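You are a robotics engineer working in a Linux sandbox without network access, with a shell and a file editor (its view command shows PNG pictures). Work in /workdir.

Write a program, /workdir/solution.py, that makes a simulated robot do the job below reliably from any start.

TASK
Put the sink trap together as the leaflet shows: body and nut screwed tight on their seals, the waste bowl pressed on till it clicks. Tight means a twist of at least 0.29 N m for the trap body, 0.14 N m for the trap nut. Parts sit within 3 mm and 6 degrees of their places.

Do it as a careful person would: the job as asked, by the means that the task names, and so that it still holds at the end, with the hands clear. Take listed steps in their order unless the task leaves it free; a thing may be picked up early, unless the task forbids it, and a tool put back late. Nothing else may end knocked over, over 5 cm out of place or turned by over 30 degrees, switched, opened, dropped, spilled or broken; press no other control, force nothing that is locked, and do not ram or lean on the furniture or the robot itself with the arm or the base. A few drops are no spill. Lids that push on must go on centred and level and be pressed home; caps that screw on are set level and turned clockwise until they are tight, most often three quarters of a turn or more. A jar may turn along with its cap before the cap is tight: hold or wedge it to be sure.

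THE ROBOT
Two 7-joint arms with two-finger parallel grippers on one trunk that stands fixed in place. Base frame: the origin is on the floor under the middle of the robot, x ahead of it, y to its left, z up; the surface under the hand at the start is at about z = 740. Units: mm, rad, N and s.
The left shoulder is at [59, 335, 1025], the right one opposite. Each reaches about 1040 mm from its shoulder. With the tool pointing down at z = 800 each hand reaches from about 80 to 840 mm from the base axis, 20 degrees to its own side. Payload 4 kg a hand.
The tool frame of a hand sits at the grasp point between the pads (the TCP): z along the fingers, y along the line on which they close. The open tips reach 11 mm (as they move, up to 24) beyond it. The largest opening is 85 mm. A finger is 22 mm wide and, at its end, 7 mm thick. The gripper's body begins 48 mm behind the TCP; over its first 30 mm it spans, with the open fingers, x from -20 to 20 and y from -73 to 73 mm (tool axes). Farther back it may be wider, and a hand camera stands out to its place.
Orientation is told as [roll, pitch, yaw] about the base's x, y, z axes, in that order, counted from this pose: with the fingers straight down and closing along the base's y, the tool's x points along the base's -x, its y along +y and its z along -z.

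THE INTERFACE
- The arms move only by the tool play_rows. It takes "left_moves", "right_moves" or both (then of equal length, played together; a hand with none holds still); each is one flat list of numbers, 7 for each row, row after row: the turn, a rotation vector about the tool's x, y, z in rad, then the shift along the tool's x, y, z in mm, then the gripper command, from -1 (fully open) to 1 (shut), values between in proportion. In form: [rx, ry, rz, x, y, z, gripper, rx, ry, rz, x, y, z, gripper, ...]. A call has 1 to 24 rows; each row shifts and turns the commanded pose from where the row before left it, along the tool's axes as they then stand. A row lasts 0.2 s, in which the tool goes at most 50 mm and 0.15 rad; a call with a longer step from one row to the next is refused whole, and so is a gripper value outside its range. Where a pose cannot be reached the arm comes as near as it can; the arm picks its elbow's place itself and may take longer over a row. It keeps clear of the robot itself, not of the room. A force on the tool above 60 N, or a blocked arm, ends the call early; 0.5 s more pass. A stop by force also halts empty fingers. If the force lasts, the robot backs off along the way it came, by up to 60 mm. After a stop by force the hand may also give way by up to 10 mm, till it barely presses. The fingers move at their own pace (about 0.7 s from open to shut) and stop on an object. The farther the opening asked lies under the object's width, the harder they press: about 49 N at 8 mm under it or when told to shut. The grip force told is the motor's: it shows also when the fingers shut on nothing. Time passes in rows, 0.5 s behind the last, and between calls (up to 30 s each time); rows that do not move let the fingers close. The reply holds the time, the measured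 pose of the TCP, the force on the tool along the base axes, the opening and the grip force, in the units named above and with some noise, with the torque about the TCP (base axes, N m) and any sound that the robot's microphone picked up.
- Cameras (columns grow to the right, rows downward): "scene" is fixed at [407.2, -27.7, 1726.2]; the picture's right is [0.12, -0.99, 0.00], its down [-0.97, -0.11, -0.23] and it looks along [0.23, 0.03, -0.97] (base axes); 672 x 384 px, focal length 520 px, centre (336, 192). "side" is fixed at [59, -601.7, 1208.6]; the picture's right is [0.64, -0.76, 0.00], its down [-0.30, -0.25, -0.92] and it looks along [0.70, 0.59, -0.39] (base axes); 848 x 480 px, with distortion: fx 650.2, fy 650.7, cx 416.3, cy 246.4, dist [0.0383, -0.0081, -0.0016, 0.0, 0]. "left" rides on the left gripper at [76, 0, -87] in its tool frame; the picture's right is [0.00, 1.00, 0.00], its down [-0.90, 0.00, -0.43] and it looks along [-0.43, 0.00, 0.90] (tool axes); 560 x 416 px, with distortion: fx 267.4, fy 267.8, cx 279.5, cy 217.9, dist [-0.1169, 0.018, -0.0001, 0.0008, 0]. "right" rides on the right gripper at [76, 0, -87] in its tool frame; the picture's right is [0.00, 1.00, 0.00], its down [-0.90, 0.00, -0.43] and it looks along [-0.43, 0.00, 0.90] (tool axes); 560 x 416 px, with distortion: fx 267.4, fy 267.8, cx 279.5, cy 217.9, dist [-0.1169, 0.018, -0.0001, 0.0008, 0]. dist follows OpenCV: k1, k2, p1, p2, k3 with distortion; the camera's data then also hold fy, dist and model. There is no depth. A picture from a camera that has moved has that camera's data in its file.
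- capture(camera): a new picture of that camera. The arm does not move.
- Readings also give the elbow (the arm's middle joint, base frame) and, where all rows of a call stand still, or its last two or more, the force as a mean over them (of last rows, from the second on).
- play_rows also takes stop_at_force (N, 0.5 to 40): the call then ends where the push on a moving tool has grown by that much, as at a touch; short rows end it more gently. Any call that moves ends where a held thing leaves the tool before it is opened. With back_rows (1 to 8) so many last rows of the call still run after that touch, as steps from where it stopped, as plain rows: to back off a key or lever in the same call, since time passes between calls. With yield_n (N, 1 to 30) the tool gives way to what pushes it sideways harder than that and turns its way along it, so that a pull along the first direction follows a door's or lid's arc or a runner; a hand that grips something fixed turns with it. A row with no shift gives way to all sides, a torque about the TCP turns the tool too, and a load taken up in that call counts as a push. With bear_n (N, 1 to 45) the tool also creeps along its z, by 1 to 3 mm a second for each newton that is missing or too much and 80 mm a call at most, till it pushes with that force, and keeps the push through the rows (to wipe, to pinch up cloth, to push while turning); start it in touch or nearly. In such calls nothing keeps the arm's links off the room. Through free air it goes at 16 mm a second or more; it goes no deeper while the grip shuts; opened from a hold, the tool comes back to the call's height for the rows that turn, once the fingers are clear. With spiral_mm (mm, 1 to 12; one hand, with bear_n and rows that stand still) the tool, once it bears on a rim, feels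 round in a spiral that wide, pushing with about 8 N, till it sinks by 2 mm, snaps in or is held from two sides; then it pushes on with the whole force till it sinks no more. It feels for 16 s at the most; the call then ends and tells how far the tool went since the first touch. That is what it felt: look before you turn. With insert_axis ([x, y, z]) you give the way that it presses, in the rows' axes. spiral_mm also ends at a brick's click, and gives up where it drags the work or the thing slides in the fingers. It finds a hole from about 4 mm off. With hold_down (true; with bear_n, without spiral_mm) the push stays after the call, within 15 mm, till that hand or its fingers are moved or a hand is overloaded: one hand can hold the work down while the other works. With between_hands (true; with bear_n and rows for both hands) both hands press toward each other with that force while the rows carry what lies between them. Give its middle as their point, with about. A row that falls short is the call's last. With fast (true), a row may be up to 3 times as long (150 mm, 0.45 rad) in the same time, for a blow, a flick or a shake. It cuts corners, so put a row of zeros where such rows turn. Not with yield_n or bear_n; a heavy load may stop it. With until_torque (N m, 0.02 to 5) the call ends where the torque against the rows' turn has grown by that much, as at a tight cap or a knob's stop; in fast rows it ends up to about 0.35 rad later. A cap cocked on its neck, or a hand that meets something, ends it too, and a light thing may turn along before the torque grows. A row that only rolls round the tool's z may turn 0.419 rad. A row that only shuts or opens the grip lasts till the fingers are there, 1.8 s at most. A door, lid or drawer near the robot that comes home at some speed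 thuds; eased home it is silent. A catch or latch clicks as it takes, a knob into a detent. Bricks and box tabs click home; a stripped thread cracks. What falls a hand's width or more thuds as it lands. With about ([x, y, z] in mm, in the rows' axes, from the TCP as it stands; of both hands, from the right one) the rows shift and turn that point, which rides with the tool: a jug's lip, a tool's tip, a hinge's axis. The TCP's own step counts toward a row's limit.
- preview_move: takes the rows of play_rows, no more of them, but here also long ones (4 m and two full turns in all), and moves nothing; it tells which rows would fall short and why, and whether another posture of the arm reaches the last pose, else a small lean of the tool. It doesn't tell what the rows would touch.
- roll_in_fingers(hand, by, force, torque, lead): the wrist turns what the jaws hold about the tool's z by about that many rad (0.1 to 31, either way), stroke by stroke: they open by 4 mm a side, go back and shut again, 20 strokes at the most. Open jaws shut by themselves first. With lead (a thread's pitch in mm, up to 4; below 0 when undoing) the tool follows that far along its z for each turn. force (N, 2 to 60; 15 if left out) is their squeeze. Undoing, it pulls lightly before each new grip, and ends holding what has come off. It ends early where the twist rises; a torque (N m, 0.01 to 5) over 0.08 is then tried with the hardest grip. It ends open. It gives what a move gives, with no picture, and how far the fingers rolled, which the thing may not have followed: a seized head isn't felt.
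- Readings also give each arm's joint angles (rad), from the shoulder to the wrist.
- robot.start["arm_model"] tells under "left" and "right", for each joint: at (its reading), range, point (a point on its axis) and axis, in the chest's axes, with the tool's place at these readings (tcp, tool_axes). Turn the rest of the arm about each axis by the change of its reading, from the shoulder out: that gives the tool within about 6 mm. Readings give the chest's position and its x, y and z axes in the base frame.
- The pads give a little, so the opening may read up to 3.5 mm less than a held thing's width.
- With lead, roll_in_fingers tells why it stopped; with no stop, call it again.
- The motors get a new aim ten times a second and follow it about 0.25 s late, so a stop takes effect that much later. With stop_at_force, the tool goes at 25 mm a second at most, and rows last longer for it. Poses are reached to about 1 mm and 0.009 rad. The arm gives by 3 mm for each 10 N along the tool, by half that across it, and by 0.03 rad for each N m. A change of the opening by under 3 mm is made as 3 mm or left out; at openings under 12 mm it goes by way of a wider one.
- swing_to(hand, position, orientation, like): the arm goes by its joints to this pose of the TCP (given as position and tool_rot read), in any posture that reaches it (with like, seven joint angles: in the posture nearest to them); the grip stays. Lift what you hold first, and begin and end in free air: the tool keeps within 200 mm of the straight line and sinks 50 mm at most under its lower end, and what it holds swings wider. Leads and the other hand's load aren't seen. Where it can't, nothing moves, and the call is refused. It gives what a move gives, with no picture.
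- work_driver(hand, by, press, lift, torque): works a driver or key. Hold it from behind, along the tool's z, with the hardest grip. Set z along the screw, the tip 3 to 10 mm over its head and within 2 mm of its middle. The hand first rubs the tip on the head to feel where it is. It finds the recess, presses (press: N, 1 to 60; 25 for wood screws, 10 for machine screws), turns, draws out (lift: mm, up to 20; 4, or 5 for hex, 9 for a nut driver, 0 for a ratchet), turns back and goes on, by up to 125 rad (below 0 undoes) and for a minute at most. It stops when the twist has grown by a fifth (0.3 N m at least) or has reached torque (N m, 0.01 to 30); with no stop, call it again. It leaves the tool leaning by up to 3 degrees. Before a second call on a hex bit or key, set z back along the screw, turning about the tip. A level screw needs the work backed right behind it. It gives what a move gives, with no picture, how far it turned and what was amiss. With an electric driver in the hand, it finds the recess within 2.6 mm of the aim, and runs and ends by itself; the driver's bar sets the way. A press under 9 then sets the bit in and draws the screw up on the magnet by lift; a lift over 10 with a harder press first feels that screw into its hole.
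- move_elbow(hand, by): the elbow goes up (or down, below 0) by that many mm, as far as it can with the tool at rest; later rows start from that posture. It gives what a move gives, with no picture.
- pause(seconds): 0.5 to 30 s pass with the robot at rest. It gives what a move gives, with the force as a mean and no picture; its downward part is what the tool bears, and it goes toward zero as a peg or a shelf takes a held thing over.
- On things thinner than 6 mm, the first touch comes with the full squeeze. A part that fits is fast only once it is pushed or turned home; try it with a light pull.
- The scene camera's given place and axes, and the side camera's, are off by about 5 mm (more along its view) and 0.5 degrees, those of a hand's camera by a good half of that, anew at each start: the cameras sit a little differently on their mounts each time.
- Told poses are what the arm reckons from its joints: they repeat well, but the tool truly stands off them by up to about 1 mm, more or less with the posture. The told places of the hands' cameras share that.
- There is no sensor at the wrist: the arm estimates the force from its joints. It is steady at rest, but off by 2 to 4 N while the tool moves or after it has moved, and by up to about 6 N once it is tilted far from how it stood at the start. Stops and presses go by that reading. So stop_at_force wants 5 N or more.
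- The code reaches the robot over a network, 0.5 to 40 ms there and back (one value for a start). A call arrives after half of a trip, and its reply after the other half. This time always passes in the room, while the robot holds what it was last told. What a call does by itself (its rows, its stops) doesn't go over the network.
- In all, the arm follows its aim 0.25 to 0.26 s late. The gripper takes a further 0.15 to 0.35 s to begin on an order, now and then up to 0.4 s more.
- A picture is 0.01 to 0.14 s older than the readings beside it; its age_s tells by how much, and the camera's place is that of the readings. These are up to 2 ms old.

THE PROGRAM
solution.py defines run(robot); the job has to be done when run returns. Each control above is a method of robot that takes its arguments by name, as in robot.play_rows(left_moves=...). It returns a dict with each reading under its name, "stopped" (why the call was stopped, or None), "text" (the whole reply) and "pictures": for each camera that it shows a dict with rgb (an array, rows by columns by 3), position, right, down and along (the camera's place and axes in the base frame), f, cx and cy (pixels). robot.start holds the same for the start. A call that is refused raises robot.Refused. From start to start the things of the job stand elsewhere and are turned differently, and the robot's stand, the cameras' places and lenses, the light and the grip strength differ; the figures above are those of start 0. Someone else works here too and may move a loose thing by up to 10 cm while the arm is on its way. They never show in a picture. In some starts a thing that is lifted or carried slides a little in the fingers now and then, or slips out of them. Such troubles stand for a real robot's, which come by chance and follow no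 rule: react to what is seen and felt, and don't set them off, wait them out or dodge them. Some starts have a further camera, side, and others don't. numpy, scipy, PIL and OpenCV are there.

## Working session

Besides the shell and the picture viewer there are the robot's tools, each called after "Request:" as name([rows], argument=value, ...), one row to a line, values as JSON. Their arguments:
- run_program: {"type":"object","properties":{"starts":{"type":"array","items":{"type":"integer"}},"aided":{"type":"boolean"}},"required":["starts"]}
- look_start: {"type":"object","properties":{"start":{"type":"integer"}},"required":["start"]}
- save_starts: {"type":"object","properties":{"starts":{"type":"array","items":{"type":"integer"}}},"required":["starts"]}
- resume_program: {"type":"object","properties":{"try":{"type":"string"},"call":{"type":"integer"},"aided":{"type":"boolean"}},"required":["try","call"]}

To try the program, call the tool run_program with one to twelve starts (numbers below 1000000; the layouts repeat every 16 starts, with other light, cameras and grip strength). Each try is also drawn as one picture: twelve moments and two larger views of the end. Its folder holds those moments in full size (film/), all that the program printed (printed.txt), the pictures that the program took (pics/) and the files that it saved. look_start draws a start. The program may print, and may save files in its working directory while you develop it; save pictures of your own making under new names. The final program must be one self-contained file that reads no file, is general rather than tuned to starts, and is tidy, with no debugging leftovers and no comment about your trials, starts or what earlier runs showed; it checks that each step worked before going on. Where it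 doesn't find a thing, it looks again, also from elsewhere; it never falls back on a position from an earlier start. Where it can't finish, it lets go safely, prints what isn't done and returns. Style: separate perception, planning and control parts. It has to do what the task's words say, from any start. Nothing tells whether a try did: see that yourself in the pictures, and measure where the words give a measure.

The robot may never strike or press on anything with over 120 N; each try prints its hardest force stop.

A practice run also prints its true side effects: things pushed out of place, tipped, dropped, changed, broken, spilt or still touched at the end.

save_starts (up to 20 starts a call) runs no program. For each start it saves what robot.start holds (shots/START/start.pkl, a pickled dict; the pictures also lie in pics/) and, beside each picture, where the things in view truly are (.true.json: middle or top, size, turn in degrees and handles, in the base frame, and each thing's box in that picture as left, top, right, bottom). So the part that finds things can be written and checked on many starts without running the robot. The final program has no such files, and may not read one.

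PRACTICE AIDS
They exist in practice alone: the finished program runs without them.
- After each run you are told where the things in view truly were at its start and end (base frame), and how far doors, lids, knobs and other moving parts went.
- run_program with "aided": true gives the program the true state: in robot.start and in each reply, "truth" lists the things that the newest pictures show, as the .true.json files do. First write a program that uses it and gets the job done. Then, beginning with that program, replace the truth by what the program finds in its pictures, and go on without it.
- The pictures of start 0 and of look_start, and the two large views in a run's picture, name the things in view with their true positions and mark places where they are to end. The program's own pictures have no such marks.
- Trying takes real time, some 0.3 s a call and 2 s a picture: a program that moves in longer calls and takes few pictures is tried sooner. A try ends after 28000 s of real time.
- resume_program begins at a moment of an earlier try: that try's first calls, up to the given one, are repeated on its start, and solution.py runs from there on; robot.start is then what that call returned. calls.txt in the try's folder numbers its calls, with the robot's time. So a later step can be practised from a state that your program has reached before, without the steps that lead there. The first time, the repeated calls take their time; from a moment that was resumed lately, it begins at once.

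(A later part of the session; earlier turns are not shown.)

```bash
cd /workdir; grep -n "GRIPS = " -A4 dev/src_v2/50_plan.py; grep -rh "left the tool" runs/*/moves.txt 2>/dev/null | cut -c1-260 | tail -8; ls runs | tail -15; grep -h "heard" runs/038_start2/moves.txt | cut -c1-300 | tail -5; cat dev/vt.py
```

```text
26:GRIPS = {grip.part: grip for grip in (
27-    Grip(CUP, 58.3, 84, 20.0), Grip(CUP_SEAL, 5.8, 18, 1.0, offset=26.0), Grip(BODY, 40.0, 58, 58.5),
28-    Grip(PIPE, 32.0, 50, 68.0), Grip(PIPE_SEAL, 7.2, 18, 1.2, offset=16.1), Grip(NUT, 50.0, 68, 6.0),
29-    Grip(BOWL, 57.6, 76, 25.0), Grip(STRAINER, 58.9, 77, 9.0), Grip(STOPPER, 14.0, 32, 16.0))}
30-
[546  846.7] play r n4  [421.5, -1.1, 959.0] [-0.002, -0.003, 0.002] F[1.2, -0.2, 1.0] T0.08 g45.2 stopped in row 2 (right hand): the held thing left the tool; the commanded pose is now the measured one  j[0.298, 0.611, -0.742, 1.468, 0.429, 1.227, 2.047]
[479  787.0] play r n4  [420.9, -2.0, 959.1] [0.0, -0.007, -0.003] F[0.3, 1.5, 4.0] T0.12 g42.2 stopped in row 2 (right hand): the held thing left the tool; the commanded pose is now the measured one  j[0.291, 0.609, -0.749, 1.477, 0.433, 1.223, 2.04]
[ 77  125.5] play l n16  [424.8, 25.4, 833.8] [0.004, -0.002, -0.002] F[1.4, 0.3, -0.9] T-0.13 g0.0 stopped in row 16 (left hand): the held thing left the tool; the commanded pose is now the measured one  j[0.113, 0.908, -1.028, 1.684, 0.876, 1.079, 1.719]
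[342  419.3] play l n2  [417.4, -4.2, 805.2] [0.0, -0.002, -0.005] F[1.7, 0.3, -0.9] T0.05 g51.3 stopped in row 2 (left hand): the held thing left the tool; the commanded pose is now the measured one  j[0.244, 0.915, -0.88, 1.658, 0.826, 0.981, 1.724]
[364  445.7] play l n2  [418.1, -5.1, 804.6] [-0.002, 0.004, 0.002] F[2.2, -2.4, 2.1] T0.09 g51.3 stopped in row 2 (left hand): the held thing left the tool; the commanded pose is now the measured one  j[0.25, 0.913, -0.869, 1.651, 0.813, 0.977, 1.73]
[374  458.6] play l n2  [418.3, -6.2, 804.1] [-0.002, 0.0, 0.002] F[-0.2, 0.1, 0.1] T0.09 g51.3 stopped in row 2 (left hand): the held thing left the tool; the commanded pose is now the measured one  j[0.253, 0.913, -0.864, 1.651, 0.812, 0.974, 1.731]
[385  552.2] play l n2  [420.9, -0.8, 887.6] [-0.003, -0.004, 0.249] F[0.9, 0.9, -0.5] T0.07 g33.9 stopped in row 2 (left hand): the held thing left the tool; the commanded pose is now the measured one  j[0.431, 0.639, -0.496, 1.588, 0.346, 0.997, 1.859]
[483  785.5] play r n4  [420.3, 1.1, 958.6] [0.0, 0.003, 0.002] F[1.8, -2.3, -1.0] T0.0 g45.5 stopped in row 3 (right hand): the held thing left the tool; the commanded pose is now the measured one  j[0.291, 0.621, -0.761, 1.461, 0.435, 1.236, 2.042]
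036_start0
037_start0
038_start0
038_start1
038_start10
038_start11
038_start12
038_start2
038_start3
038_start4
038_start6
038_start7
038_start8
038_start9
039_start8
[545  845.8] play r n8 {'bear_n': 32} [421.4, -1.0, 959.1] [-0.002, -0.003, 0.0] F[-1.3, -5.0, 31.7] T0.2 g43.2  heard: snap j[0.298, 0.611, -0.742, 1.468, 0.428, 1.227, 2.049]
import sys, glob, pickle, json, time, os
src = ''.join(open(f).read() for f in sorted(glob.glob('/workdir/src/[0-9]*.py')))
exec(compile(src, 'sol', 'exec'))
np.set_printoptions(suppress=True, linewidth=200, precision=2)
BY = {p.name: p for p in PARTS}
def load013(f):
    d = pickle.load(open(f, 'rb'))
    v = View(d['pic'], [Gripper(Pose(d['p'], d['R']), d['gap'])]); v.raw = d['pic']['rgb']
    return v, d['truth']
def rep_hands(rep):
    return [Gripper(Pose(rep[h + '_position'], Rotation.from_euler('xyz', rep[h + '_tool_rot']).as_matrix() @ FINGERS_DOWN), rep[h + '_finger_gap']) for h in ('left', 'right')]
def truth_pose(t):
    c = np.array(t['centre'], float); yaw = np.radians(t['yaw']); part = BY[t['name']]
    z = t['foot_top_z'][0]
    if part is BODY: c -= 13.5 * level(yaw)
    return Placed(part, upright(c[0], c[1], z, yaw))
def draw(view, placeds, others=(), box=None, s=3, hands=False):
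    im = np.clip(getattr(view, 'raw', view.rgb), 0, 255).astype(np.uint8)
    if box is None:
        uv = np.concatenate([view.project(p.skin) for p in placeds]); c = (uv.min(0) + uv.max(0)) / 2; r = (uv.max(0) - uv.min(0)).max() / 2 + 15
        box = (c[0] - r, c[1] - r, 2 * r, 2 * r); s = s / (2 * r) if s > 20 else s
    x0, y0, w, h = box
    M = np.array([[s, 0, -x0 * s], [0, s, -y0 * s]], float)
    im = cv2.warpAffine(im, M, (int(round(w * s)), int(round(h * s))), flags=cv2.INTER_CUBIC)
    for p in placeds:
        e = view.edges(p, [o for o in [*others, *placeds] if o is not p])
        if not len(e.local): continue
        uv = view.project(p.pose.to_world(e.local))
        off, cert = view.find_edges(p.part.tone, uv, e.normals, 2)
        for q, o, c, wt in zip(uv, off, cert, e.weights):
            q = (q - [x0, y0]) * s
            col = (0, 255, 0) if c * np.exp(-(o / 1.2) ** 2) > 0.4 else (255, 0, 255)
            cv2.circle(im, (int(q[0] * 16), int(q[1] * 16)), 20 if wt > 0.45 else 12, col, -1, cv2.LINE_AA, 4)
    if hands:
        for g in view.hands:
            for lo, hi in g.boxes(False):
                for a in range(3):
                    for i in (0, 1):
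                        for j in (0, 1):
                            P = np.zeros((12, 3)); P[:, a] = np.linspace(lo[a], hi[a], 12); P[:, (a + 1) % 3] = (lo, hi)[i][(a + 1) % 3]; P[:, (a + 2) % 3] = (lo, hi)[j][(a + 2) % 3]
                            P = g.pose.to_world(P); P = P[view.camera.to_local(P)[:, 2] > 15]
                            if len(P) > 1: cv2.polylines(im, [((view.project(P) - [x0, y0]) * s).astype(np.int32)], False, (0, 255, 255), 1)
    return im
def mosaic(ims, cols, out='/workdir/view/a.png'):
    w = max(i.shape[1] for i in ims); h = max(i.shape[0] for i in ims)
    W = np.zeros((h * ((len(ims) + cols - 1) // cols), w * cols, 3), np.uint8)
    for k, i in enumerate(ims): W[(k // cols) * h:(k // cols) * h + i.shape[0], (k % cols) * w:(k % cols) * w + i.shape[1]] = i
    cv2.imwrite(out, W[:, :, ::-1])
def label(im, text):
    cv2.putText(im, text, (3, 14), 0, 0.45, (0, 0, 0), 3, cv2.LINE_AA); cv2.putText(im, text, (3, 14), 0, 0.45, (255, 255, 0), 1, cv2.LINE_AA); return im
def loadv(f):
    d = pickle.load(open(f, 'rb'))
    rgb = cv2.imdecode(d['rgb'], cv2.IMREAD_UNCHANGED); p, R = d['camera']
    pic = dict(position=p, right=R[:, 0], down=R[:, 1], along=R[:, 2], f=d['focal'][0], fy=d['focal'][1], cx=d['centre'][0], cy=d['centre'][1], dist=d['dist'], rgb=rgb)
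    v = View(pic, [Gripper(Pose(a, b), g) for a, b, g in d['hands']], d['slack']); v.raw = rgb; v.truth = d['truth']; v.tag = os.path.basename(f)[1:-4]
    return v
def loadfits(run):
    out = []; f = open(f'{run}/fits.pkl', 'rb')
    while True:
        try: name, tags, S = pickle.load(f)
        except EOFError: return out
        out.append((name, tags, [Sighting(Placed(BY[n] if isinstance(n, str) else assembly(tuple(BY[q] for q in n)), Pose(p, R)), s) for (n, p, R), s in S]))
```

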